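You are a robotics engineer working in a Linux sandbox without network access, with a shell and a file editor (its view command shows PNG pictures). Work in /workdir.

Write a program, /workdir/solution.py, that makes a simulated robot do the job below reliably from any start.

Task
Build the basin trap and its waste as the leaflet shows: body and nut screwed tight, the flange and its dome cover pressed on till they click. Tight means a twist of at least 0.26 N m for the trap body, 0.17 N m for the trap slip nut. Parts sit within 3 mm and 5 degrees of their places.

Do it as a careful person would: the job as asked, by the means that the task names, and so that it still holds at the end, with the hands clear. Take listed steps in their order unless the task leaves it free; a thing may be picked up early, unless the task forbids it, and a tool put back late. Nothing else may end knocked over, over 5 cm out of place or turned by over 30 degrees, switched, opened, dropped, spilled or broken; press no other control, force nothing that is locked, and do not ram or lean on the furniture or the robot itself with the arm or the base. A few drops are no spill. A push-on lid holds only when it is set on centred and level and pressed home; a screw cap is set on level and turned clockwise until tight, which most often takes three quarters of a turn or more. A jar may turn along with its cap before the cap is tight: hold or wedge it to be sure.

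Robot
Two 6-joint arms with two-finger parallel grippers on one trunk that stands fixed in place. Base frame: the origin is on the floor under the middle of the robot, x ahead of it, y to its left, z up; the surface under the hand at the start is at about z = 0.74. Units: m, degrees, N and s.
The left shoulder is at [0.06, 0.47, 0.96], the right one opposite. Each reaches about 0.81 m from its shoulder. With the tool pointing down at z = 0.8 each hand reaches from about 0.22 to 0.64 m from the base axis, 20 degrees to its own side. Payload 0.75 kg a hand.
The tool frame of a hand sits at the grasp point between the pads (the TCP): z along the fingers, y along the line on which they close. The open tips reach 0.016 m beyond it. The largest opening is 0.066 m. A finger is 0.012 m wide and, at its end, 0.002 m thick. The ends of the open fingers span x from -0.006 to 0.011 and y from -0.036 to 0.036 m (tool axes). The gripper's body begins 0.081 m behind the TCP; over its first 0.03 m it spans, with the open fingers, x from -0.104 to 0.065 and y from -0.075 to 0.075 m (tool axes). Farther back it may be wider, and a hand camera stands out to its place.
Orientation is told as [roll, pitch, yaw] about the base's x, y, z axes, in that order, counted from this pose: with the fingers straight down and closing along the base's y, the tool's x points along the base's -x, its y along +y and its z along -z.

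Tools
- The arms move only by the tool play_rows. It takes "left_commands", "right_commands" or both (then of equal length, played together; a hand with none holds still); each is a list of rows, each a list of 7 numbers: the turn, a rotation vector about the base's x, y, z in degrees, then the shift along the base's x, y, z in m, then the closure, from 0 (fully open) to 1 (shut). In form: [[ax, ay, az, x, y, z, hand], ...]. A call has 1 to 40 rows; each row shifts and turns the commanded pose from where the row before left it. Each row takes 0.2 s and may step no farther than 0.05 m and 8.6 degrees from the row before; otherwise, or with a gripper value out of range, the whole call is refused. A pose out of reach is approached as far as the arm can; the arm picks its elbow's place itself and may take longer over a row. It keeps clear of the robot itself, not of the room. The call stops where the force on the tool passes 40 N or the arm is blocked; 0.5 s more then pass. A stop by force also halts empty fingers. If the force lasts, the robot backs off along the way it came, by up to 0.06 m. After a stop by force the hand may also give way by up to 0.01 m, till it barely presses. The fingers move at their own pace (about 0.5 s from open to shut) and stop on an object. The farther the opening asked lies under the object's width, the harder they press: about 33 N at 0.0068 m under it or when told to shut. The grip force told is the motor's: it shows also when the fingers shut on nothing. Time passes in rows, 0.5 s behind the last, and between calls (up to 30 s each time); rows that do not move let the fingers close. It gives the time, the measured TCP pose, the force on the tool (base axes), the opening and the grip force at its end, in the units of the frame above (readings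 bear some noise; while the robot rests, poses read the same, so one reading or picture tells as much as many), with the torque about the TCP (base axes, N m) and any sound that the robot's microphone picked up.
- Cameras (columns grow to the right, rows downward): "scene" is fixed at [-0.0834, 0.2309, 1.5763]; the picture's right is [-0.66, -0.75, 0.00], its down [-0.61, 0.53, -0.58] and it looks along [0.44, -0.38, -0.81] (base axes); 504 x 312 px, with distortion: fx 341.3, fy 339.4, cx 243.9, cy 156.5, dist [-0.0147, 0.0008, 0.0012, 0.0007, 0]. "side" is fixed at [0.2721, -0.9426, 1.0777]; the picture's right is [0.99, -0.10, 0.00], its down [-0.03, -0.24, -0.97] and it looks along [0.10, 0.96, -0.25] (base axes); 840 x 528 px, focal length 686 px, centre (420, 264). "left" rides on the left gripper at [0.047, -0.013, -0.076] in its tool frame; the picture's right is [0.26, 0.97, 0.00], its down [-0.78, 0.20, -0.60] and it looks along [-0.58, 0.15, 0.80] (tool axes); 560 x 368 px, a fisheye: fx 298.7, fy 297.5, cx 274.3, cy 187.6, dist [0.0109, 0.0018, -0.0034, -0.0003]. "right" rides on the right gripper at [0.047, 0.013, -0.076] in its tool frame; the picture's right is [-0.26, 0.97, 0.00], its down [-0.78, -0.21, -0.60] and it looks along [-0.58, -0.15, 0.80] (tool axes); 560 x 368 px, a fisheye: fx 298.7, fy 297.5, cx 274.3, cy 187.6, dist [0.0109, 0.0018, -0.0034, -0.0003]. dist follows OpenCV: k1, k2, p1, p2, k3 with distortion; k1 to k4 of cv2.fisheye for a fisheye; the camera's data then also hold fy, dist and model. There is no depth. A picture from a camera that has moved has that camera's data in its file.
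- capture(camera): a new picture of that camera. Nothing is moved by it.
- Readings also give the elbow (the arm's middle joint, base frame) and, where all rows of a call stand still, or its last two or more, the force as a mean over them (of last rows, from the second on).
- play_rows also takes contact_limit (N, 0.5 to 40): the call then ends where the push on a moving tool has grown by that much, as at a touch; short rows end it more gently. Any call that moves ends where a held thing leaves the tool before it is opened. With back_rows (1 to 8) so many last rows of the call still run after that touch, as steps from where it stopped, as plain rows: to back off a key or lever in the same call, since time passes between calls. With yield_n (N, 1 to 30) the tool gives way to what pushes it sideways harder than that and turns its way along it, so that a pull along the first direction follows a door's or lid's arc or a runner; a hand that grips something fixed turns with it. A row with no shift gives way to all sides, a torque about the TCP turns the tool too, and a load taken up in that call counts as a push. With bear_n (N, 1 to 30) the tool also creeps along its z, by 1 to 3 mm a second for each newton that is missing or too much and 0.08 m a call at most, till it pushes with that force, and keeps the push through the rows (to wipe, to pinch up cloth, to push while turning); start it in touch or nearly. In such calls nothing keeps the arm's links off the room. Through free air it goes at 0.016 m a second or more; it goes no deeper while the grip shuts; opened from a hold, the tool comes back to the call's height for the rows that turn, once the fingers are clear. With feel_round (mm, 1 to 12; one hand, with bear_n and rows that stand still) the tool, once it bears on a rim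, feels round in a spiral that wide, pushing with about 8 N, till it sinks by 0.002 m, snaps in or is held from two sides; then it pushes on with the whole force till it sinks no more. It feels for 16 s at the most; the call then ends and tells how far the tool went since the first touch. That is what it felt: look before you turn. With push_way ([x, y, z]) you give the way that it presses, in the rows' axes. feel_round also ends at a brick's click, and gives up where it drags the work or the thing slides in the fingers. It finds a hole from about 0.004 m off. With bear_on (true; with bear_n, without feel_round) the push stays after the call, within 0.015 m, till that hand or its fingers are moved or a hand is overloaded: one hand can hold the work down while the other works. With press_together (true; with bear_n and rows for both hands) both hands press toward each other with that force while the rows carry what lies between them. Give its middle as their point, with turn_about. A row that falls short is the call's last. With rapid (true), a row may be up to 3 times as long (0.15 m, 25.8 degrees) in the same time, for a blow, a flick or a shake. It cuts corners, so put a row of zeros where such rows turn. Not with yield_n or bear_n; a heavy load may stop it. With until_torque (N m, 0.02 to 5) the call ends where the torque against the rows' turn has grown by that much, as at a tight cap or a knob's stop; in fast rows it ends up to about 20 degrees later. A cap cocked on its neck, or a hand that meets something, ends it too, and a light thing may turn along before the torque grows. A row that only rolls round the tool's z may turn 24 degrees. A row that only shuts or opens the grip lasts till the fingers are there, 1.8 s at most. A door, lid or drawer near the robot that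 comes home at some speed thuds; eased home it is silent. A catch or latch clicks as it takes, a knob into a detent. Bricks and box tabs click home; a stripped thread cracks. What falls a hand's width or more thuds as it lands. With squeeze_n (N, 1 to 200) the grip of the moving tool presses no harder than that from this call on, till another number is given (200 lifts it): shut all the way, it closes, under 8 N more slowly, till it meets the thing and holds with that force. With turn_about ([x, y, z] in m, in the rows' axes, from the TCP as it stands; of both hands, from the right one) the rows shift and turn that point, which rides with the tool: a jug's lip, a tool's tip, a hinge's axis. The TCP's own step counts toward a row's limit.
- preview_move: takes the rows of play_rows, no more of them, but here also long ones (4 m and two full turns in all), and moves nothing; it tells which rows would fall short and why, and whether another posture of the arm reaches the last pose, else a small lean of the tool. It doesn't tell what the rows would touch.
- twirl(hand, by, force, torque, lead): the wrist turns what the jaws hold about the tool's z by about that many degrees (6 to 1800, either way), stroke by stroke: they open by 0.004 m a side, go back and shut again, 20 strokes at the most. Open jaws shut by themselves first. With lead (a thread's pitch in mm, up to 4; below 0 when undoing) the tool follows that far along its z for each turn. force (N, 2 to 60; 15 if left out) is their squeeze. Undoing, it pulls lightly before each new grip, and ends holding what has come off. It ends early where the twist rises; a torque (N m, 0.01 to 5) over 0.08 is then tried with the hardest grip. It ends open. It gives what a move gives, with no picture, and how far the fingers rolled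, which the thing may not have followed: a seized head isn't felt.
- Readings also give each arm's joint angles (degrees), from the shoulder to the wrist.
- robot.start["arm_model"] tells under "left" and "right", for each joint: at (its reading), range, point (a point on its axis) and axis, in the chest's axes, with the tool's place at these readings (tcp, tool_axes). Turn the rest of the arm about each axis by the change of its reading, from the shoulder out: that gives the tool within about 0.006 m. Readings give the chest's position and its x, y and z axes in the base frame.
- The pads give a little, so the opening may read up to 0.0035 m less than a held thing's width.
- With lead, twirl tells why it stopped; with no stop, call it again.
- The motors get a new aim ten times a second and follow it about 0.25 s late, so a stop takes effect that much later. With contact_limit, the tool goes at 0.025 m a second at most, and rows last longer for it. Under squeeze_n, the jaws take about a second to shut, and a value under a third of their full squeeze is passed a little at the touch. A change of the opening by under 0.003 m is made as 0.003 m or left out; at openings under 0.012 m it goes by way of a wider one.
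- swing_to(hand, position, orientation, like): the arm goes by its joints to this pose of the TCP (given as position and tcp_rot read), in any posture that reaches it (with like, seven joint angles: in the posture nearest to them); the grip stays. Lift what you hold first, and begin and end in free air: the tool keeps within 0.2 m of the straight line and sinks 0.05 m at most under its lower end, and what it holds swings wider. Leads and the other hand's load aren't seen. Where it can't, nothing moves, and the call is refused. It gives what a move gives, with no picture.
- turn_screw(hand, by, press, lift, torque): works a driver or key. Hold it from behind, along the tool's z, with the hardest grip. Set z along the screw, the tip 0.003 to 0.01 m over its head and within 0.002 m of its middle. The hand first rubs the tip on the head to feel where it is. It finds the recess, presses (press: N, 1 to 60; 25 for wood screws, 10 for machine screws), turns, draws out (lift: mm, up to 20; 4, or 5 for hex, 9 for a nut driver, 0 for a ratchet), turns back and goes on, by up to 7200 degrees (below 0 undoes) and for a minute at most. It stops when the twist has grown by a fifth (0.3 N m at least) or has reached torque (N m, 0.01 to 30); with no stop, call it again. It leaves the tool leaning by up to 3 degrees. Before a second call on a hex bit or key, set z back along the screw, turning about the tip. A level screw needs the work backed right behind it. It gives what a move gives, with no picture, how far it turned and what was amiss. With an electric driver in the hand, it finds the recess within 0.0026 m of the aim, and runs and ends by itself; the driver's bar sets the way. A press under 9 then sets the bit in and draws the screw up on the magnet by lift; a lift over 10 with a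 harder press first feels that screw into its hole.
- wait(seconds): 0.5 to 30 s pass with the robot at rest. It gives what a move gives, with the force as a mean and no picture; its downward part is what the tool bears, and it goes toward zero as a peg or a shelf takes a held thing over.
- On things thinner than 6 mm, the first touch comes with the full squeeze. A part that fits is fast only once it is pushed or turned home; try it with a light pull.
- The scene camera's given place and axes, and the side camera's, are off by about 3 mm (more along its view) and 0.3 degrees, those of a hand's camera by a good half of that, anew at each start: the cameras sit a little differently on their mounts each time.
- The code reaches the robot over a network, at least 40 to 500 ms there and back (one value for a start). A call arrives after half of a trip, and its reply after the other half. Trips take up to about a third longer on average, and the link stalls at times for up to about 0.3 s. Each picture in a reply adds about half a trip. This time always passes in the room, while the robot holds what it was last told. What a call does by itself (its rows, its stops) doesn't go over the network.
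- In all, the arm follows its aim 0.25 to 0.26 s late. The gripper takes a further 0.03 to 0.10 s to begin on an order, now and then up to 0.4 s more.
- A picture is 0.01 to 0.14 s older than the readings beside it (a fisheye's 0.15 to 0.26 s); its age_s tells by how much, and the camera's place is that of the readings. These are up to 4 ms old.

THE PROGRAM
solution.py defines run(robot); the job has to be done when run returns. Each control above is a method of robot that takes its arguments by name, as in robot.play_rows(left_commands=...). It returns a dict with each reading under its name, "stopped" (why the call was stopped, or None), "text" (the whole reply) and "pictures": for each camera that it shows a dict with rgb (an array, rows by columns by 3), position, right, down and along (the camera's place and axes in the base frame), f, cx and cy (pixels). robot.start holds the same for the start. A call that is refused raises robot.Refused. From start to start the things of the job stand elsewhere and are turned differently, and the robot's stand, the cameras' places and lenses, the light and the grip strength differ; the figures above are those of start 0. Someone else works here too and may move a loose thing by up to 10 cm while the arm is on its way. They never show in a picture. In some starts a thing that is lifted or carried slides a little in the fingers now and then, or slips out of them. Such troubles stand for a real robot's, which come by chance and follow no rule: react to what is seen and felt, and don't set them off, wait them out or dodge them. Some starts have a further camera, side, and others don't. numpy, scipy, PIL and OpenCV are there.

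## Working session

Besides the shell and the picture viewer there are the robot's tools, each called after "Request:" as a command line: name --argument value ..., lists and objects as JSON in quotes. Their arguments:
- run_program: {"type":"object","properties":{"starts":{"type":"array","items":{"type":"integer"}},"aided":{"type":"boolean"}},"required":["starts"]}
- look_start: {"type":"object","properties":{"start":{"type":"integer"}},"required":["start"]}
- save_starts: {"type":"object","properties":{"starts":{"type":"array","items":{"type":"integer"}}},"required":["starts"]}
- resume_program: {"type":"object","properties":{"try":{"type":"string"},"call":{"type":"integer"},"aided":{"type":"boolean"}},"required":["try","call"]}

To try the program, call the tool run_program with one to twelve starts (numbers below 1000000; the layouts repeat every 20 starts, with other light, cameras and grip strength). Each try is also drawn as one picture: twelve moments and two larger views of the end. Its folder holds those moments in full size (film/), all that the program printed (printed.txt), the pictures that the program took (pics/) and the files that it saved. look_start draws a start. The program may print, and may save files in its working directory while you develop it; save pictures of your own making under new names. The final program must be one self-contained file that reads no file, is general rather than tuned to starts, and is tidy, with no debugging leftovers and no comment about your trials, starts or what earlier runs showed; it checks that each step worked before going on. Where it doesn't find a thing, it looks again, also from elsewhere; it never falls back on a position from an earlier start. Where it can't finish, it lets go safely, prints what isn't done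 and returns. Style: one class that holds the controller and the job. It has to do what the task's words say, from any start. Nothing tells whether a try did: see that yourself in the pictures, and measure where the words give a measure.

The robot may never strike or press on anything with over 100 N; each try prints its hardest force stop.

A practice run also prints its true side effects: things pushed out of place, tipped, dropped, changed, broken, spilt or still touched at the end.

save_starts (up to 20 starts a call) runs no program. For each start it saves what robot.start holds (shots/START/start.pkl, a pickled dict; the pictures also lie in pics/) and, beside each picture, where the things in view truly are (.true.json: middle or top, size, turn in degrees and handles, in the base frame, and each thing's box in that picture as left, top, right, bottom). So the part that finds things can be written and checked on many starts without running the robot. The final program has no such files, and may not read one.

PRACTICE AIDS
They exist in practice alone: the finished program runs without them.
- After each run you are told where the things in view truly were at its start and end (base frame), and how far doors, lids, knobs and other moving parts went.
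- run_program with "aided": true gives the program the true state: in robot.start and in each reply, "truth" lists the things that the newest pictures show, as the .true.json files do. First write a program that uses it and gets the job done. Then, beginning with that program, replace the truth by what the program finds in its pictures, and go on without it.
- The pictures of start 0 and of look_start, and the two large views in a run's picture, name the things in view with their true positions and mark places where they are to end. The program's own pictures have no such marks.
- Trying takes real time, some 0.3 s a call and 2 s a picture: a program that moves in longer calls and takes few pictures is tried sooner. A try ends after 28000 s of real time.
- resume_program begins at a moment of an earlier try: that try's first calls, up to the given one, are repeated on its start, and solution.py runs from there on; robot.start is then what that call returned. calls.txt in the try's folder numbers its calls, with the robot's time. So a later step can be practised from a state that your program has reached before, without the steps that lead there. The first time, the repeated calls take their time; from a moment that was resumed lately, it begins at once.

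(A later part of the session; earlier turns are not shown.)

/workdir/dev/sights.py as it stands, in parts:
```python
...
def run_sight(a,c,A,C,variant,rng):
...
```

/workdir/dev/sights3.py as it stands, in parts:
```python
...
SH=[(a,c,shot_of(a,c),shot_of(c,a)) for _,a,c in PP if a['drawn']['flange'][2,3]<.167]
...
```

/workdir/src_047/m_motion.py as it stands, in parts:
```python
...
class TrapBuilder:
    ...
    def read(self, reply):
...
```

```bash
cd /workdir && cat src/a_geometry.py src/b_pictures.py src/c_calibration.py
```

```text
"""Builds the basin trap and its waste in the order of the leaflet.

Lengths are in metres and angles in degrees unless a comment says otherwise. Poses are 4 x 4 matrices,
told from the middle of the work board's top. Each arm is calibrated against the outline of that board,
and each part is located by fitting its shape to the hand cameras' pictures.
"""
from collections import Counter
from contextlib import suppress
from itertools import groupby, product
from types import SimpleNamespace

import cv2
import numpy as np
from scipy.linalg import block_diag
from scipy.spatial import cKDTree
from scipy.spatial.transform import Rotation

MM = 0.001
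X, Y, Z = np.eye(3)
HANDS = ("left", "right")


# ------------------------------------------------------------------ poses

def unit(v):
    return v / (np.linalg.norm(v, axis=-1, keepdims=True) + 1e-12)


def turn(vector):
    """Rotation matrix of a rotation vector."""
    return cv2.Rodrigues(np.radians(np.array(vector, float)))[0]


def turn_of(matrix):
    """Rotation vector of a rotation matrix."""
    return np.degrees(Rotation.from_matrix(matrix[:3, :3]).as_rotvec())


def turn_onto(a, b):
    """The smallest rotation that takes direction a to direction b."""
    axis = np.cross(a, b)
    return turn(unit(axis if axis.any() else np.cross(a, [0.6, 0.8, 0.0])) * angle(a, b))


def angle(a, b):
    return float(np.degrees(np.arccos(np.clip(unit(a) @ unit(b), -1, 1))))


def bearing(v):
    return float(np.degrees(np.arctan2(v[1], v[0])))


def wrap(degrees):
    return (degrees + 180) % 360 - 180


def pose(position=(0, 0, 0), rotation=np.eye(3)):
    matrix = np.eye(4)
    matrix[:3, :3], matrix[:3, 3] = rotation, position
    return matrix


def inverse(matrix):
    return pose(-matrix[:3, 3] @ matrix[:3, :3], matrix[:3, :3].T)


def carry(matrix, points):
    """Points of a frame, told in the frame's parent."""
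    return np.asarray(points) @ matrix[:3, :3].T + matrix[:3, 3]


def shifted(matrix, shift):
    return pose(matrix[:3, 3] + shift, matrix[:3, :3])


def turned(matrix, rotation, centre):
    return pose(centre + rotation @ (matrix[:3, 3] - centre), rotation @ matrix[:3, :3])


def nudged(matrix, step):
    """The pose moved by six numbers: a shift, then a turn about its origin."""
    return pose(matrix[:3, 3] + step[:3], turn(step[3:]) @ matrix[:3, :3])


def step_between(a, b):
    return np.r_[b[:3, 3] - a[:3, 3], turn_of(b[:3, :3] @ a[:3, :3].T)]


def slopes(function, x, steps):
    """Value and numeric Jacobian of a function."""
    value = function(x)
    return value, np.stack([(function(x + d) - value) / d.sum() for d in np.diag(steps)], -1)


# ------------------------------------------------------------------ arm kinematics

SHOULDER = {"left": np.array([0.06, 0.47, 0.96]), "right": np.array([0.06, -0.47, 0.96])}
MIRROR = {"left": -1, "right": 1}
UPPER_ARM, FOREARM, HAND_LENGTH = np.array([0.06, 0.0, 0.3]), 0.3, 0.1997
JOINT_LOW = np.array([-175, -104, 20, -172, -102, -172])
JOINT_HIGH = np.array([175, 68, 175, 172, 123, 172])
# Within this many degrees of straight, rows may flip the wrist over.
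STRAIGHT_WRIST = 10
STIFFNESS = np.array([170, 255, 400, 58, 123, 15])  # N m per radian
FINGERS_DOWN = np.diag([-1.0, 1.0, -1.0])
WRIST_TO_TOOL = np.array([[0.0, 0, 1], [0, 1, 0], [-1, 0, 0]])


def forearm_axes(hand, q):
    return turn(Z * MIRROR[hand] * q[0]) @ turn(Y * (q[1] + q[2] - 90))


def elbow_at(hand, q):
    return SHOULDER[hand] + turn(Z * MIRROR[hand] * q[0]) @ turn(Y * q[1]) @ UPPER_ARM


def forward(hand, q):
    """Tool pose at the joint angles q."""
    side, forearm = MIRROR[hand], forearm_axes(hand, q)
    wrist = forearm @ turn(X * side * q[3]) @ turn(Y * q[4]) @ turn(X * side * q[5])
    position = elbow_at(hand, q) + forearm[:, 0] * FOREARM + wrist[:, 0] * HAND_LENGTH
    return pose(position, wrist @ WRIST_TO_TOOL)


def backward(hand, tool, near):
    """Joint angles for a tool pose, with the wrist nearest to that of near; None if too far."""
    side, upper = MIRROR[hand], np.linalg.norm(UPPER_ARM)
    wrist = tool[:3, 3] - tool[:3, 2] * HAND_LENGTH - SHOULDER[hand]
    span = np.linalg.norm(wrist)
    if not 0.1 < span < upper + FOREARM:
        return None
    raised = np.arccos((upper**2 + span**2 - FOREARM**2) / (2 * upper * span))
    bent = np.arccos((span**2 - upper**2 - FOREARM**2) / (2 * upper * FOREARM))
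    crank = np.arctan2(UPPER_ARM[0], UPPER_ARM[2])
    arm = np.degrees([side * np.arctan2(wrist[1], wrist[0]),
                      np.arccos(wrist[2] / span) - raised - crank, bent + crank])
    m = forearm_axes(hand, arm).T @ tool[:3, :3] @ WRIST_TO_TOOL.T
    options = [np.r_[arm, np.degrees([side * np.arctan2(s * m[1, 0], -s * m[2, 0]),
                                      s * np.arccos(np.clip(m[0, 0], -1, 1)),
                                      side * np.arctan2(s * m[0, 1], s * m[0, 2])])]
               for s in (1, -1)]
    return min(options, key=lambda q: np.abs(q - near)[3:5].sum())


def allowed(q):
    return (JOINT_LOW < q).all() and (q < JOINT_HIGH).all() and abs(q[4]) > STRAIGHT_WRIST


def tool_axes(heading, lean=0.0, roll=0.0):
    """Fingers down, leaning out toward a heading, rolled anticlockwise as seen from above."""
    return turn(Z * heading) @ turn(-Y * lean) @ turn(Z * roll) @ FINGERS_DOWN


def jacobian(hand, q):
    """How the tool shifts and turns for one degree of each joint."""
    tool = forward(hand, q)
    return slopes(lambda at: step_between(tool, forward(hand, at)), q, [0.01] * 6)[1]


def sharpened(hand, q, tool):
    """Joint readings, made to agree with the finer reading of the tool's pose."""
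    weights = np.array([2000] * 3 + [2.5] * 3)
    slope = jacobian(hand, q) * weights[:, None]
    return q + np.linalg.solve(slope.T @ slope + np.eye(6), slope.T @ (step_between(forward(hand, q), tool) * weights))


def strain_for(hand, q, force):
    """How far the motors must aim past q for the tool to push with a force."""
    return np.degrees(np.degrees(jacobian(hand, q)[:3]).T @ force / STIFFNESS)


def leverage(hand, q):
    """How hard the arm's weight bears on each joint, against a usual working posture."""
    tool = forward(hand, q)
    places = [elbow_at(hand, q), tool[:3, 3] - tool[:3, 2] * HAND_LENGTH, tool[:3, 3]]
    out = (places - SHOULDER[hand]) @ turn(Z * MIRROR[hand] * q[0])[:, 0]
    return np.array([1, out.sum() / 1.1, (out - out[0]).sum() / 0.6, 1, 1, 1])


# ------------------------------------------------------------------ pictures

def bulge(lens, theta):
    """The fisheye's stretch at an angle (in radians) from its axis."""
    return np.polyval([*lens.dist[::-1], 1], theta**2)


def project(shot, points):
    """Pixels at which a shot shows the points."""
    seen = (points - shot.camera[:3, 3]) @ shot.camera[:3, :3]
    off = np.hypot(seen[..., 0], seen[..., 1]) + 1e-12
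    theta = np.arctan2(off, seen[..., 2])
    stretch = theta * bulge(shot.lens, np.minimum(theta, 1.4)) / off
    return seen[..., :2] * stretch[..., None] * shot.lens.focus + shot.lens.centre


def rays(lens, pixels):
    """Directions of pixels in the camera's axes."""
    flat = (pixels - lens.centre) / lens.focus
    theta = off = np.linalg.norm(flat, axis=-1, keepdims=True) + 1e-12
    for _ in range(4):
        theta = off / bulge(lens, theta)
    return np.concatenate([flat * np.sin(theta) / off, np.cos(theta)], -1)


def on_level(camera, directions, height=0.0):
    """Where rays of a camera meet a level plane."""
    ways = directions @ camera[:3, :3].T
    return camera[:3, 3] + ways * (height - camera[2, 3]) / np.minimum(ways[..., 2:], -1e-3)


def sample(image, pixels):
    """Values of an image at a table of pixels; zero outside it."""
    return cv2.remap(image, pixels.astype(np.float32), None, cv2.INTER_LINEAR)


def peak(rows):
    """Place and height of the highest value of each row."""
    at = np.clip(rows.argmax(1), 1, rows.shape[1] - 2)
    before, top, after = (rows[np.arange(len(rows)), at + k] for k in (-1, 0, 1))
    return at + np.clip(0.5 * (before - after) / (before - 2 * top + after - 1e-9), -1, 1), top


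def is_teal(image):
    red, green, blue = np.moveaxis(image, -1, 0)
    return (green - red > 0.15 * green + 2) & (green > 35) & (abs(blue - green) < 0.28 * green)


def is_wood(image):
    red, green, blue = np.moveaxis(image, -1, 0)
    return (red > green - 8) & (red - blue > 0.12 * red + 2) & (red > 60)


def board_outline(shot):
    """Rays to the line where the board's teal meets its white rim, and to one pixel outside it."""
    teal = cv2.morphologyEx(is_teal(shot.image).astype(np.uint8), cv2.MORPH_OPEN, np.ones((3, 3)))
    contours = cv2.findContours(teal, cv2.RETR_EXTERNAL, cv2.CHAIN_APPROX_NONE)[0]
    contours = [c[:, 0].astype(float) for c in contours if cv2.contourArea(c) > 400]
    if not contours:
        return np.zeros((2, 0, 3))
    pixels = np.vstack(contours)[::5]
    along = unit(np.vstack([np.roll(c, -6, 0) - np.roll(c, 6, 0) for c in contours]))[::5]
    outward = along[:, ::-1] * [-1, 1]
    reach = np.linalg.norm(on_level(shot.camera, rays(shot.lens, pixels)) - shot.camera[:3, 3], axis=1)
    past_rim = np.outer(shot.lens.focus[0] / reach, [0.012, 0.018, 0.024])
    beyond = sample(shot.image, pixels[:, None] + past_rim[..., None] * outward[:, None])
    red = sample(shot.image, pixels[:, None] + np.arange(-4, 4.1, 0.5)[:, None] * outward[:, None])[..., 0]
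    at, rise = peak(red[:, 2:] - red[:, :-2])
    pixels += (at / 2 - 3.5)[:, None] * outward
    good = (rise > 12) & is_wood(beyond).any(1) & (red.min(1) > 0)
    return rays(shot.lens, np.stack([pixels, pixels + outward])[:, good])


# ------------------------------------------------------------------ calibration

BOARD_HALF, BOARD_CORNER, BOARD_RIM = np.array([0.156, 0.2615]), 0.009, 0.004
# Heights of the table and of the rails on which the rings lie.
TABLE, RAILS = -0.008, 0.007

# An arm's errors: six joint zeros, the shift and tilt of its base, the shift and turn of its
# camera, and the pixels by which that camera's blur moves the board's outline.
ERROR_SPREAD = np.r_[3, 0.7, 0.7, 2.5, 2.5, 2.5, 0.04, 0.04, 0.008, 0.4, 0.4, [2 * MM] * 3, [0.3] * 3, 0.4]
JOINT_PLAY = np.full(6, 0.05)


def base_pose(hand, errors):
    return turned(pose(errors[6:9]), turn([*errors[9:11], 0]), SHOULDER[hand] + errors[6:9])


def true_tool(hand, errors, q):
    return base_pose(hand, errors) @ forward(hand, q + errors[:6])


def true_camera(arm, errors, q):
    return true_tool(arm.name, errors, q) @ nudged(arm.mount, errors[11:17])


def beyond_board(points):
    """Signed distance of points from the board's teal area, seen from above."""
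    out = np.abs(points[..., :2]) - BOARD_HALF + BOARD_CORNER
    return np.linalg.norm(np.maximum(out, 0), axis=-1) + np.minimum(out.max(-1), 0) - BOARD_CORNER


def outline_misfit(arm, shot, errors, play):
    """Pixels by which a shot's outline misses the board, and their slopes for the errors."""
    shot.camera = true_camera(arm, errors, shot.q + play)
    shot.tool = true_tool(arm.name, errors, shot.q + play)
    on, outside = on_level(shot.camera, shot.outline)
    pixel = np.maximum(abs(beyond_board(outside) - beyond_board(on)), 0.7 * MM * shot.camera[2, 3] / 0.3)
    miss, by_camera = slopes(lambda step: beyond_board(on_level(nudged(shot.camera, step), shot.outline[0])) / pixel,
                             np.zeros(6), [1e-5] * 3 + [1e-3] * 3)
    by_errors = slopes(lambda e: step_between(shot.camera, true_camera(arm, e, shot.q + play)),
                       errors, ERROR_SPREAD * 1e-3)[1]
    return miss + errors[17], by_camera @ by_errors + np.eye(18)[17]


def calibrate(arm, shots, tolerances):
    """Refine the arm's errors from shots of the board; return the share of the outline that fits."""
    size = len(ERROR_SPREAD)
    prior = block_diag(arm.knowledge, *[np.diag(JOINT_PLAY**-2.0)] * len(shots))
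    change = np.zeros(len(prior))
    for tolerance in tolerances:
        normal, pull, misses = prior.copy(), prior @ change, []
        for index, shot in enumerate(shots):
            own = np.r_[:size, size + 6 * index:size + 6 * index + 6]
            miss, slope = outline_misfit(arm, shot, arm.errors + change[:size], change[own[size:]])
            slope = np.c_[slope, slope[:, :6]]
            weight = 0.3 / tolerance**2 / (1 + (miss / tolerance / 2)**2)**2
            normal[np.ix_(own, own)] += slope.T * weight @ slope
            pull[own] += slope.T * weight @ miss
            misses.extend(miss)
        change -= np.linalg.solve(normal, pull)
    arm.errors = arm.errors + change[:size]
    arm.knowledge = np.linalg.inv(np.linalg.inv(normal)[:size, :size])
    for shot, play in zip(shots, change[size:].reshape(-1, 6)):
        outline_misfit(arm, shot, arm.errors, play)
    return np.sum(np.abs(misses) < 1) / max(len(misses), 100)


def board_middle(shots):
    """Rough middle of the board, from where the shots show teal."""
    grid = np.stack(np.meshgrid(np.arange(0, 0.9, 0.01), np.arange(-0.6, 0.6, 0.01), [0.0]), -1)[:, :, 0]
    votes = np.zeros(grid.shape[:2], np.float32)
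    for shot in shots:
        seen = sample(shot.image, project(shot, grid))
        votes += 1.0 * is_teal(seen) - is_wood(seen)
    fit = cv2.boxFilter(np.sign(votes), -1, tuple(int(200 * half) for half in BOARD_HALF))
    return grid[np.unravel_index(fit.argmax(), fit.shape)]
```

```bash
cd /workdir && cat src/d_shapes.py src/e_fitting.py
```

```text
# ------------------------------------------------------------------ shapes

def lathe(tubes, rims=(), frame=np.eye(4)):
    """A round piece, given in mm: tubes as (bore, radius, foot, top), visible rims as (radius, height)."""
    return SimpleNamespace(tubes=np.array(tubes) * MM, rims=np.reshape(rims, (-1, 2)) * MM, frame=frame)


# Each part's frame lies in the middle of its foot, with z up as the part is built in.
SHAPES = {
    "bowl": [lathe([(0, 28.2, 0, 4), (21.1, 28.2, 4, 36.5), (21.1, 24.5, 36.5, 50)],
                   [(21.1, 50), (24.6, 49.9), (28.1, 36.5), (27.9, 0.7)])],
    "seal": [lathe([(24.7, 28.6, 0, 4)], [(24.9, 3.8), (28.5, 3.4), (24.8, 0.5), (28.3, 0.4)])],
    "body": [lathe([(24.7, 29.2, 0, 15), (17.6, 25.9, 15, 64), (17.6, 23.3, 64, 67), (17.6, 20.3, 67, 82)],
                   [(17.6, 81.9), (20.5, 81.9), (20, 68.3), (29.1, 15), (29.2, 0.3), (24.7, 0)]),
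             lathe([(14.5, 17.9, 18, 39), (15.2, 21.6, 39, 55.5)], [(21.1, 39), (20.4, 55.4), (15.2, 55.6)],
                   pose([0, 0, 0.042], turn(Y * 90)))],
    "pipe": [lathe([(13.7, 16, 0, 105)], [(13.7, 105), (16, 105), (13.7, 0), (16, 0)])],
    "washer": [lathe([(16.2, 19.3, 0, 3.5), (16.2, 20, 3.5, 7)], [(16.1, 7), (20.1, 6.8), (16.2, 0.3), (19, 0.2)])],
    "ring": [lathe([(16.3, 20.3, 0, 3)], [(16.3, 3), (20.3, 2.8), (16.3, 0), (20.3, 0.2)])],
    "nut": [lathe([(21, 25.5, 0, 21), (16.4, 24.4, 21, 24)], [(16.4, 24), (24.2, 24), (25.5, 0), (21, 0)])],
    "flange": [lathe([(16.3, 18.8, 0, 20), (10.3, 17, 16.5, 22), (13.8, 20, 18, 43), (15.9, 29.2, 43, 46)],
                     [(28.4, 45.9), (16, 46), (13.8, 43.2), (29, 43.2), (13.8, 22), (10.3, 22), (10.3, 16.5),
                      (20.2, 18.3), (18.8, 0), (16.3, 0)])],
    "basket": [lathe([(0, 13, 0, 2), (11.6, 13, 2, 14), (0, 5.8, 2, 38)],
                     [(13, 0.6), (13, 14), (11.6, 14), (5.5, 38.1)])],
    "dome": [lathe([(0, 25.9, 0, 8.3), (0, 20, 8.3, 12), (0, 10, 12, 15)], [(25.9, 8.3), (25.8, 0)])],
    "nest": [lathe([(29.5, 37, 0, 9)], [(29.5, 9), (37, 9), (37, 0)])],
    "stub": [lathe([(0, 22, 0, 10)], [(22, 10), (22, 0)])],
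    "peg": [lathe([(0, 12, 0, 18)], [(12, 18), (12, 0)])],
    "long rails": [lathe([(0, 3.5, -32, 32)], frame=pose([0, y, 0.0035], turn(Y * 90))) for y in (-0.0145, 0.0145)],
    "short rails": [lathe([(0, 3.5, -24, 24)], frame=pose([0, y, 0.0035], turn(Y * 90))) for y in (-0.0105, 0.0105)],
}


def circle(count):
    turns = np.linspace(0, 2 * np.pi, count, endpoint=False)
    return np.column_stack([np.cos(turns), np.sin(turns), 0 * turns])


def pieces(parts):
    """Each round piece of some parts, with its pose."""
    return [(piece, part.pose @ piece.frame) for part in parts for piece in part.pieces]


def edges_of(part, eye, spacing):
    """Points on a part's rims and on the sides of its walls as seen from an eye, and their ways along."""
    points, ways = [], []
    for piece, frame in pieces([part]):
        own_points, own_ways = [], []
        for radius, height in piece.rims:
            spokes = circle(int(6.3 * radius / spacing) + 4)
            own_points.append(spokes * radius + Z * height)
            own_ways.append(np.cross(Z, spokes))
        toward = carry(inverse(frame), eye) * [1, 1, 0]
        for _, radius, foot, top in piece.tubes:
            share = min(radius / np.linalg.norm(toward), 1)
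            heights = np.arange(foot + spacing / 2, top - spacing / 2, spacing / np.sqrt(1.05 - share**2))
            for side in (-1, 1):
                spoke = share * unit(toward) + side * np.sqrt(1 - share**2) * np.cross(Z, unit(toward))
                own_points.append(spoke * radius + np.outer(heights, Z))
                own_ways.append(np.outer(heights * 0 + 1, Z))
        points.append(carry(frame, np.vstack(own_points)))
        ways.append(np.vstack(own_ways) @ frame[:3, :3].T)
    return np.vstack(points), np.vstack(ways)


def hidden(points, eye, parts, skin=0.7 * MM):
    """Which points these parts hide from an eye."""
    result = np.zeros(len(points), bool)
    for piece, frame in pieces(parts):
        start = carry(inverse(frame), points)
        way = carry(inverse(frame), eye) - start + 1e-9
        bore, radius, foot, top = piece.tubes.T[..., None]
        ends = np.clip(np.sort([(foot + skin / 2 - start[:, 2]) / way[:, 2],
                                (top - skin / 2 - start[:, 2]) / way[:, 2]], 0), 0, 1)
        nearest = np.clip(-np.sum(start[:, :2] * way[:, :2], 1) / np.sum(way[:, :2]**2, 1), *ends)
        off = np.linalg.norm(start[:, :2] + np.array([*ends, nearest])[..., None] * way[:, :2], axis=-1)
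        result |= ((ends[1] > ends[0]) & (off[2] < radius - skin) & (off.max(0) > bore + skin)).any(0)
    return result


def distance_to(points, parts):
    """Signed distance of points from the nearest of some parts, their bores counted as filled."""
    result = np.full(len(points), 1.0)
    for piece, frame in pieces(parts):
        local = carry(inverse(frame), points)
        _, radius, foot, top = piece.tubes.T[..., None]
        out = np.hypot(local[:, 0], local[:, 1]) - radius
        over = np.maximum(foot - local[:, 2], local[:, 2] - top)
        apart = np.hypot(np.maximum(out, 0), np.maximum(over, 0)) + np.minimum(np.maximum(out, over), 0)
        result = np.minimum(result, apart.min(0))
    return result


def solid(points, part):
    """Which points, told in a part's own frame, lie in its walls."""
    result = np.zeros(len(points), bool)
    for piece in part.pieces:
        x, y, z = carry(inverse(piece.frame), points).T
        bore, radius, foot, top = piece.tubes.T[..., None]
        result |= ((np.hypot(x, y) > bore) & (np.hypot(x, y) < radius) & (z > foot) & (z < top)).any(0)
    return result


def new_part(name, place=np.eye(4), shape=None):
    """A part's record: its pose, its round pieces, points all over its outside and how it is handled."""
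    shape = shape or SHAPES[name]
    skin = [carry(piece.frame, circle(16) * radius + Z * height)
            for piece in shape for _, radius, foot, top in piece.tubes
            for height in np.linspace(foot, top, int((top - foot) / 0.02) + 2)]
    return SimpleNamespace(name=name, pose=place, pieces=shape, skin=np.vstack(skin),
                           height=shape[0].tubes[:, 3].max(), how=RECIPES.get(name))


def joined(parts):
    """Several parts taken as one, in the frame of the first."""
    first = parts[0]
    return new_part(first.name, first.pose, [
        SimpleNamespace(tubes=piece.tubes, rims=piece.rims, frame=inverse(first.pose) @ frame)
        for piece, frame in pieces(parts)])


def move_along(parts, place):
    """Give the first of some parts a new pose, and take the others with it."""
    change = place @ np.linalg.inv(parts[0].pose)
    for part in parts:
        part.pose = change @ part.pose


def middle_of(part):
    return carry(part.pose, Z * part.height / 2)


def floor_under(points):
    """Height of the board or table under points."""
    return np.where(beyond_board(points) < 0.006, 0.0, TABLE)


def off_leaflet(points, leaflet):
    """Signed distance of points from the leaflet and its stand; the frame lies at its foot."""
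    x, y, z = carry(inverse(leaflet), points).T
    return np.max([0.5 * (z - TABLE) - 0.866 * x, abs(y) - 0.215, z - 0.26], 0)


def off_platform(points):
    """Signed distance of points in the robot's frame from the slab that bears its arms."""
    return np.maximum(points[:, 0] - 0.215, points[:, 2] - 0.835)


# ------------------------------------------------------------------ the gripper

# Cuts through a finger, in mm: z, from x, to x, and how far its inner and outer faces lie outside the gap.
FINGER = np.array([(16, -3, 10, 0, 2), (0, -8, 12, 1, 11), (-20, -17, 16, 2.5, 22), (-35, -23, 19, 3.5, 27),
                   (-45, -27, 25, 4, 29), (-52, -27, 26, 4.5, 29), (-72, -21, 17, 5, 28)]) * MM
# Its rail, motor, wrist and two cameras, as boxes between two corners.
HOUSING = np.array([[(-26, -77, -98), (18, 77, -72)], [(-42, -22, -135), (12, 22, -84)],
                    [(-42, -28, -215), (25, 28, -135)], [(-118, -32, -139), (-58, 32, -95)],
                    [(16, -24, -92), (65, 24, -70)]]) * MM


def finger_cuts(gap, side):
    """Corners of the cuts through one finger."""
    return np.stack([np.column_stack([FINGER[:, x], side * (gap / 2 + FINGER[:, y]), FINGER[:, 0]])
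                     for x, y in ((1, 3), (2, 3), (2, 4), (1, 4))], 1)


def finger_mask(shot, tool, gap):
    """The pixels of a shot that a hand's fingers cover."""
    mask = np.zeros(shot.image.shape[:2], np.uint8)
    for side in (-1, 1):
        cuts = finger_cuts(gap, side)
        cuts = np.linspace(cuts, np.roll(cuts, 1, 1), 6).swapaxes(0, 1).reshape(len(cuts), -1, 3)
        pixels = project(shot, carry(tool, cuts)).astype(np.int32)
        for pair in zip(pixels, pixels[1:]):
            cv2.fillConvexPoly(mask, cv2.convexHull(np.vstack(pair)), 1)
    return mask


def hand_cloud():
    """Points all over the shut hand, and for each the side to which it goes as the hand opens."""
    points, sides = [], []
    for side in (-1, 1):
        cuts = finger_cuts(0, side)
        cuts = np.linspace(cuts, np.roll(cuts, 1, 1), 3, endpoint=False)
        points.append(np.linspace(cuts[:, :-1], cuts[:, 1:], 3, endpoint=False).reshape(-1, 3))
        sides += [side] * len(points[-1])
    for low, high in HOUSING:
        grid = np.stack(np.meshgrid(*[np.linspace(a, b, int((b - a) / 0.025) + 2) for a, b in zip(low, high)]), -1)
        points.append(grid[((grid == low) | (grid == high)).any(-1)])
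        sides += [0] * len(points[-1])
    return np.vstack(points), np.outer(sides, Y)


HAND_POINTS, HAND_SIDES = hand_cloud()
# Away from the fingertips the hand's shape is known less well, so it keeps more room there.
HAND_MARGIN = np.clip(-0.1 * HAND_POINTS[:, 2], 0, 0.008)


def hand_points(tool, gap):
    return carry(tool, HAND_POINTS + HAND_SIDES * gap / 2)


# ------------------------------------------------------------------ fitting shapes to pictures

def prepare(shot, *other_hand):
    """Add to a shot the mask of the pixels that no finger covers, and the slopes of its colours."""
    fingers = finger_mask(shot, shot.tool, shot.gap)
    fingers |= (shot.image.max(-1) < 75) & (cv2.dilate(fingers, np.ones((17, 17))) > 0)
    if other_hand:
        fingers |= finger_mask(shot, *other_hand)
    shot.free = 1 - cv2.dilate(fingers, np.ones((7, 7)))
    shot.free[:2] = shot.free[-2:] = shot.free[:, :2] = shot.free[:, -2:] = 0
    shot.slopes = [cv2.Sobel(shot.image, -1, *order) * shot.free[..., None] / 8 for order in ((1, 0), (0, 1))]


def trace(part, shots, others, reach, spacing):
    """Edge strength across each visible edge point of a part, in half pixels up to the reach,
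    and the pixels by which the point moves across for a nudge of the part."""
    strengths, motions = [np.zeros((0, 4 * reach + 1))], [np.zeros((0, 6))]
    for shot in shots:
        eye = shot.camera[:3, 3]
        points, ways = edges_of(part, eye, spacing * np.linalg.norm(eye - part.pose[:3, 3]) / shot.lens.focus[0])
        shown = (sample(shot.free, project(shot, points[None]))[0] > 0) & ~hidden(points, eye, [part, *others])
        if shown.sum() < 8:
            continue
        points, ways = points[shown], ways[shown]
        pixels = project(shot, points)
        moved = (project(shot, points + 1e-4 * np.eye(3)[:, None]) - pixels) / 1e-4
        along = unit(np.einsum("nk,knp->np", ways, moved))
        across = along[:, ::-1] * [-1, 1]
        motion = np.sum(moved * across, -1).T
        motions.append(np.c_[motion, np.radians(np.cross(points - part.pose[:3, 3], motion))])
        probes = pixels[:, None] + np.arange(-reach, reach + 0.1, 0.5)[:, None] * across[:, None]
        by_x, by_y = (sample(slope, probes) for slope in shot.slopes)
        rise, stray = (np.linalg.norm(by_x * way[:, :1, None] + by_y * way[:, 1:, None], axis=-1)
                       for way in (across, along))
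        strengths.append(np.maximum(rise - stray, 0))
    return np.vstack(strengths), np.vstack(motions)


def seek(part, shots, others, freedom, reach):
    """Try nudges within the freedom (a matrix of ranges) and take the one that lies on most edges."""
    strength, motion = trace(part, shots, others, reach, 7)
    if len(strength) < 12:
        return -1.0
    worth = (strength / (strength + 8)).astype(np.float32)
    worth -= cv2.blur(worth, (21, 1))
    worth[:, [0, -1]] = 0
    rng, best = np.random.default_rng(0), np.zeros(freedom.shape[1])
    for scale, count in ((1, 900), (0.3, 300), (0.1, 200)):
        tries = best + scale * rng.uniform(-1, 1, (count, len(best))) * (np.arange(count) > 0)[:, None]
        at = np.clip(np.rint(2 * (reach + tries @ (motion @ freedom).T)), 0, 4 * reach).astype(int)
        scores = worth[np.arange(len(worth)), at].sum(1) / (len(worth) + 30) - 0.01 * np.mean(tries**2, 1)
        best = tries[scores.argmax()]
    part.pose = nudged(part.pose, freedom @ best)
    return scores.max()


def misses(part, shot, others, tolerance):
    """Pixels from a part's edges to the nearest seen ones, the weight of each, and its slopes."""
    strength, motion = trace(part, [shot], others, 4, 3)
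    offsets = np.arange(-4, 4.1, 0.5)
    crest = (strength >= np.roll(strength, 1, 1)) & (strength >= np.roll(strength, -1, 1))
    choice = np.argmax(crest * strength / (strength + 15) * np.exp(-(offsets / tolerance)**2 / 4), 1)
    at, rise = peak(np.where(abs(np.arange(len(offsets)) - choice[:, None]) <= 1, strength, 0))
    miss = at / 2 - 4
    return miss, 0.5 * rise**2 / (rise**2 + 100) / (1 + (miss / tolerance)**2)**2, motion


def polish(fits, shots, others, drift=0.0):
    """Draw the edges of some parts, given as (part, freedom), onto the nearest seen ones.
    The cameras after the first may be out of place by the drift."""
    parts = [part for part, _ in fits]
    starts, cameras = [part.pose for part in parts], [shot.camera for shot in shots]
    sizes = [freedom.shape[1] for _, freedom in fits] + [3] * len(shots)
    slots = np.split(np.arange(sum(sizes)), np.cumsum(sizes)[:-1])
    drifts, amount = drift * np.sign(np.arange(len(shots))), np.zeros(sum(sizes))
    for tolerance in (1.5, 1.0, 0.7, 0.6):
        normal, pull = 4 * np.eye(len(amount)), -4 * amount
        for ((part, freedom), own), (shot, spread, shared) in product(
                zip(fits, slots), zip(shots, drifts, slots[len(fits):])):
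            miss, weight, motion = misses(part, shot, [*parts, *others], tolerance)
            slope = np.zeros((len(miss), len(amount)))
            slope[:, own], slope[:, shared] = motion @ freedom, -spread * motion[:, :3]
            normal += slope.T * weight @ slope
            pull += slope.T * weight @ miss
        amount += np.linalg.solve(normal, pull)
        for (part, freedom), start, own in zip(fits, starts, slots):
            part.pose = nudged(start, freedom @ amount[own])
        for shot, camera, spread, shared in zip(shots, cameras, drifts, slots[len(fits):]):
            shot.camera = shifted(camera, spread * amount[shared])


def play_of(part, shifts, turns, axes=np.eye(3), centre=None):
    """Freedom to shift (mm) along some axes, and to turn about them through a centre."""
    lever = part.pose[:3, 3] - (middle_of(part) if centre is None else centre)
    columns = np.r_[np.c_[axes, np.radians(np.cross(axes.T, lever)).T], np.c_[0 * axes, axes]]
    ranges = np.r_[np.array(shifts) * MM, turns]
    return (columns * ranges)[:, ranges > 0]
```

```bash
cd /workdir && cat dev/sights3.py; echo ------; cat dev/sights.py; ls runs | tail -5
```

```text
import sys
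A_=sys.argv; sys.argv=sys.argv[:1]
src=open('/workdir/dev/sights.py').read().split("if __name__")[0].replace('1.5*MM,3)','1.5*MM,3)*SCALE').replace('rng.normal(0,1.5))','rng.normal(0,1.5)*SCALE)')
exec(src)
import os
if not os.path.exists('/tmp/pairs.pkl'):
    PP=[]
    for path in sorted(glob.glob('/workdir/runs/04[126]_*')):
        try: PP+=[(path[-11:],a,c) for a,c in pairs(path)]
        except Exception: pass
    pickle.dump(PP,open('/tmp/pairs.pkl','wb'))
PP=[p for p in pickle.load(open('/tmp/pairs.pkl','rb')) if p[1]['tag']=='flange' and 'start100' not in p[0]]
NEW=SHAPES['flange']; OLD=[lathe([(16.3, 18.8, 0, 18), (13.7, 20, 18, 43), (15.9, 29.2, 43, 46)],[(28.4, 45.9), (16, 46), (13.7, 43.2), (29, 43.2), (13.7, 18), (20.2, 18.3), (18.8, 0),(16.3, 0)])]
SH=[(a,c,shot_of(a,c),shot_of(c,a)) for _,a,c in PP if a['drawn']['flange'][2,3]<.167]
for name,SHAPES['flange'] in (('old',OLD),('new',NEW)):
    for SCALE in (0,.6):
        for v in (0,.06):
            E=np.array([np.linalg.norm(run_sight(a,c,A,C,v,np.random.default_rng(a['n']))[0])*1e3 for a,c,A,C in SH])
            print(name,SCALE,v,'median %.2f'%np.median(E),np.round(E,1),flush=True)
print([ (p[0],round(np.linalg.norm((a['drawn']['flange']-a['drawn']['pipe'])[:2,3])*1e3,1)) for p in PP for a in [p[1]] if a['drawn']['flange'][2,3]<.167])
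------
"""re-run sight() on stored pairs, with disturbed cameras"""
exec(open('/workdir/dev/lib.py').read())
import copy
ORDER=list(RECIPES)
def pairs(path):
    D=pickle.load(open(path+'/shots.pkl','rb')); out=[]
    for a,c in zip(D,D[1:]):
        n=a['tag']
        if n in RECIPES and n!='bowl' and c['n']==a['n']+1 and a['hand']!=c['hand'] and a['gap']<RECIPES[n].width+.003 and n in a.get('drawn',{}):
            if np.linalg.norm((a['drawn'][n]-a['drawn']['bowl'])[:2,3])<.008: out.append((a,c))
    return out
def shot_of(d,other):
    sh=SimpleNamespace(**d); sh.image=cv2.GaussianBlur(cv2.imdecode(sh.image,1).astype(np.float32),(0,0),.7)
    prepare(sh,other['tool'],other['gap']); return sh
def align(shot,part,others,least):
    known=part.pose
    if seek(part,[shot],others,play_of(part,[3.5,3.5,0],[0,0,0],shot.camera[:3,:3]),12)>least: shot.camera=shifted(shot.camera,(known-part.pose)[:3,3])
    part.pose=known
def run_sight(a,c,A,C,variant,rng):
    n=a['tag']; b=TrapBuilder.__new__(TrapBuilder); b.step=n; b.done=ORDER[:ORDER.index(n)]
    b.parts={k:P(k,T) for k,T in a['drawn'].items()}; b.stack=[b.parts[k] for k in b.done]; part=b.parts[n]
    ref=part.pose[:2,3]-b.on_axis(part.pose[2,3])[:2]; z=part.pose[2,3]
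    e=rng.normal(0,1.5*MM,3)*[1,1,.5]; A,C=copy.copy(A),copy.copy(C); C.camera=shifted(C.camera,e)
    move_along(b.stack,shifted(b.stack[0].pose,e*[1,1,0]*rng.uniform(0,1)))
    arm=SimpleNamespace(held=part,gap=a['gap'],hold=inverse(A.tool)@turned(part.pose,turn(A.tool[:3,1]*rng.normal(0,1.5)),carry(A.tool,Z*.01)))
    b.arms=[arm,SimpleNamespace()]; q=[A,C]; b.look=lambda arm:q.pop(0); b.tool=lambda arm:A.tool
    if variant:
        sq=b.square_up
        def square_up(): sq(); align(C,part,b.parts_but(part),variant)
        b.square_up=square_up
    try: b.sight(arm)
    except Setback: return None
    off=part.pose[:2,3]-b.on_axis(part.pose[2,3])[:2]
    return off,ref,z
if __name__=='__main__':
    res=[]
    for path in sorted(glob.glob('/workdir/runs/04[126]_*'))[int(sys.argv[1])::2]:
        try: PP=pairs(path)
        except Exception as e: continue
        for a,c in PP:
            A,C=shot_of(a,c),shot_of(c,a)
            r=[run_sight(a,c,A,C,v,np.random.default_rng(a['n'])) for v in (0,.08,.13)]
            res.append((path[-11:],a['tag'],a['n'],r))
        pickle.dump(res,open('/tmp/sights%s.pkl'%sys.argv[1],'wb'))
047_start207
047_start208
047_start211
047_start217
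047_start219
```

```bash
cd /workdir && python - <<'E'
s=open('dev/sights3.py').read()
s=s.replace("E=np.array([np.linalg.norm(run_sight(a,c,A,C,v,np.random.default_rng(a['n']))[0])*1e3 for a,c,A,C in SH])","R=[run_sight(a,c,A,C,v,np.random.default_rng(a['n'])) for a,c,A,C in SH]; E=np.array([np.linalg.norm(r[0])*1e3 if r else 99 for r in R])")
open('dev/sights3.py','w').write(s)
E
OMP_NUM_THREADS=1 timeout 560 python dev/sights3.py
```

```text
old 0 0 median 1.95 [0.7 1.7 1.  2.1 0.8 5.5 6.1 5.5 0.9 3.1 2.7 1.4 1.4 1.5 2.  2.5 1.3 3.5 3.5]
old 0 0.06 median 2.16 [0.7 1.1 0.9 1.4 3.  5.9 4.9 5.5 0.7 2.2 2.4 1.6 1.2 0.9 2.9 2.4 1.3 3.6 2.8]
old 0.6 0 median 2.10 [2.5 1.5 1.3 1.9 3.4 1.2 5.2 5.8 1.  4.8 2.7 3.8 0.6 1.8 2.1 2.2 1.2 0.7 3.1]
old 0.6 0.06 median 1.33 [ 0.7  1.1  1.3  1.3  3.2  2.7 99.   5.8  1.1  4.5  0.7  0.9  1.1  2.7  2.7  2.5  1.2  0.8  2.6]
new 0 0 median 1.51 [0.7 1.5 1.1 1.9 1.4 1.6 4.4 5.4 1.4 2.7 3.  1.2 1.7 1.7 0.4 2.2 1.5 0.9 1.4]
new 0 0.06 median 1.25 [0.7 1.2 1.3 1.  1.9 1.1 3.9 5.4 1.2 4.7 2.5 0.9 1.2 1.6 2.  3.  1.2 1.1 1. ]
new 0.6 0 median 1.60 [1.3 1.4 1.3 1.6 1.9 1.9 6.4 6.6 0.9 3.1 2.4 3.7 1.2 1.6 1.3 2.7 1.4 1.7 1.2]
new 0.6 0.06 median 1.41 [0.7 0.9 1.5 1.4 2.5 1.4 4.5 6.6 1.2 3.1 2.5 1.  1.5 4.8 1.  2.7 1.3 1.4 1.3]
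[('041_start43', np.float64(0.8)), ('041_start46', np.float64(1.7)), ('041_start48', np.float64(0.9)), ('041_start49', np.float64(2.4)), ('041_start52', np.float64(1.6)), ('041_start55', np.float64(0.9)), ('041_start64', np.float64(1.2)), ('042_start68', np.float64(4.3)), ('042_start70', np.float64(1.9)), ('042_start71', np.float64(4.4)), ('042_start73', np.float64(2.8)), ('042_start77', np.float64(1.6)), ('042_start78', np.float64(1.6)), ('042_start79', np.float64(2.1)), ('46_start104', np.float64(2.0)), ('46_start105', np.float64(2.4)), ('46_start106', np.float64(1.2)), ('46_start114', np.float64(1.6)), ('46_start117', np.float64(3.3))]
```

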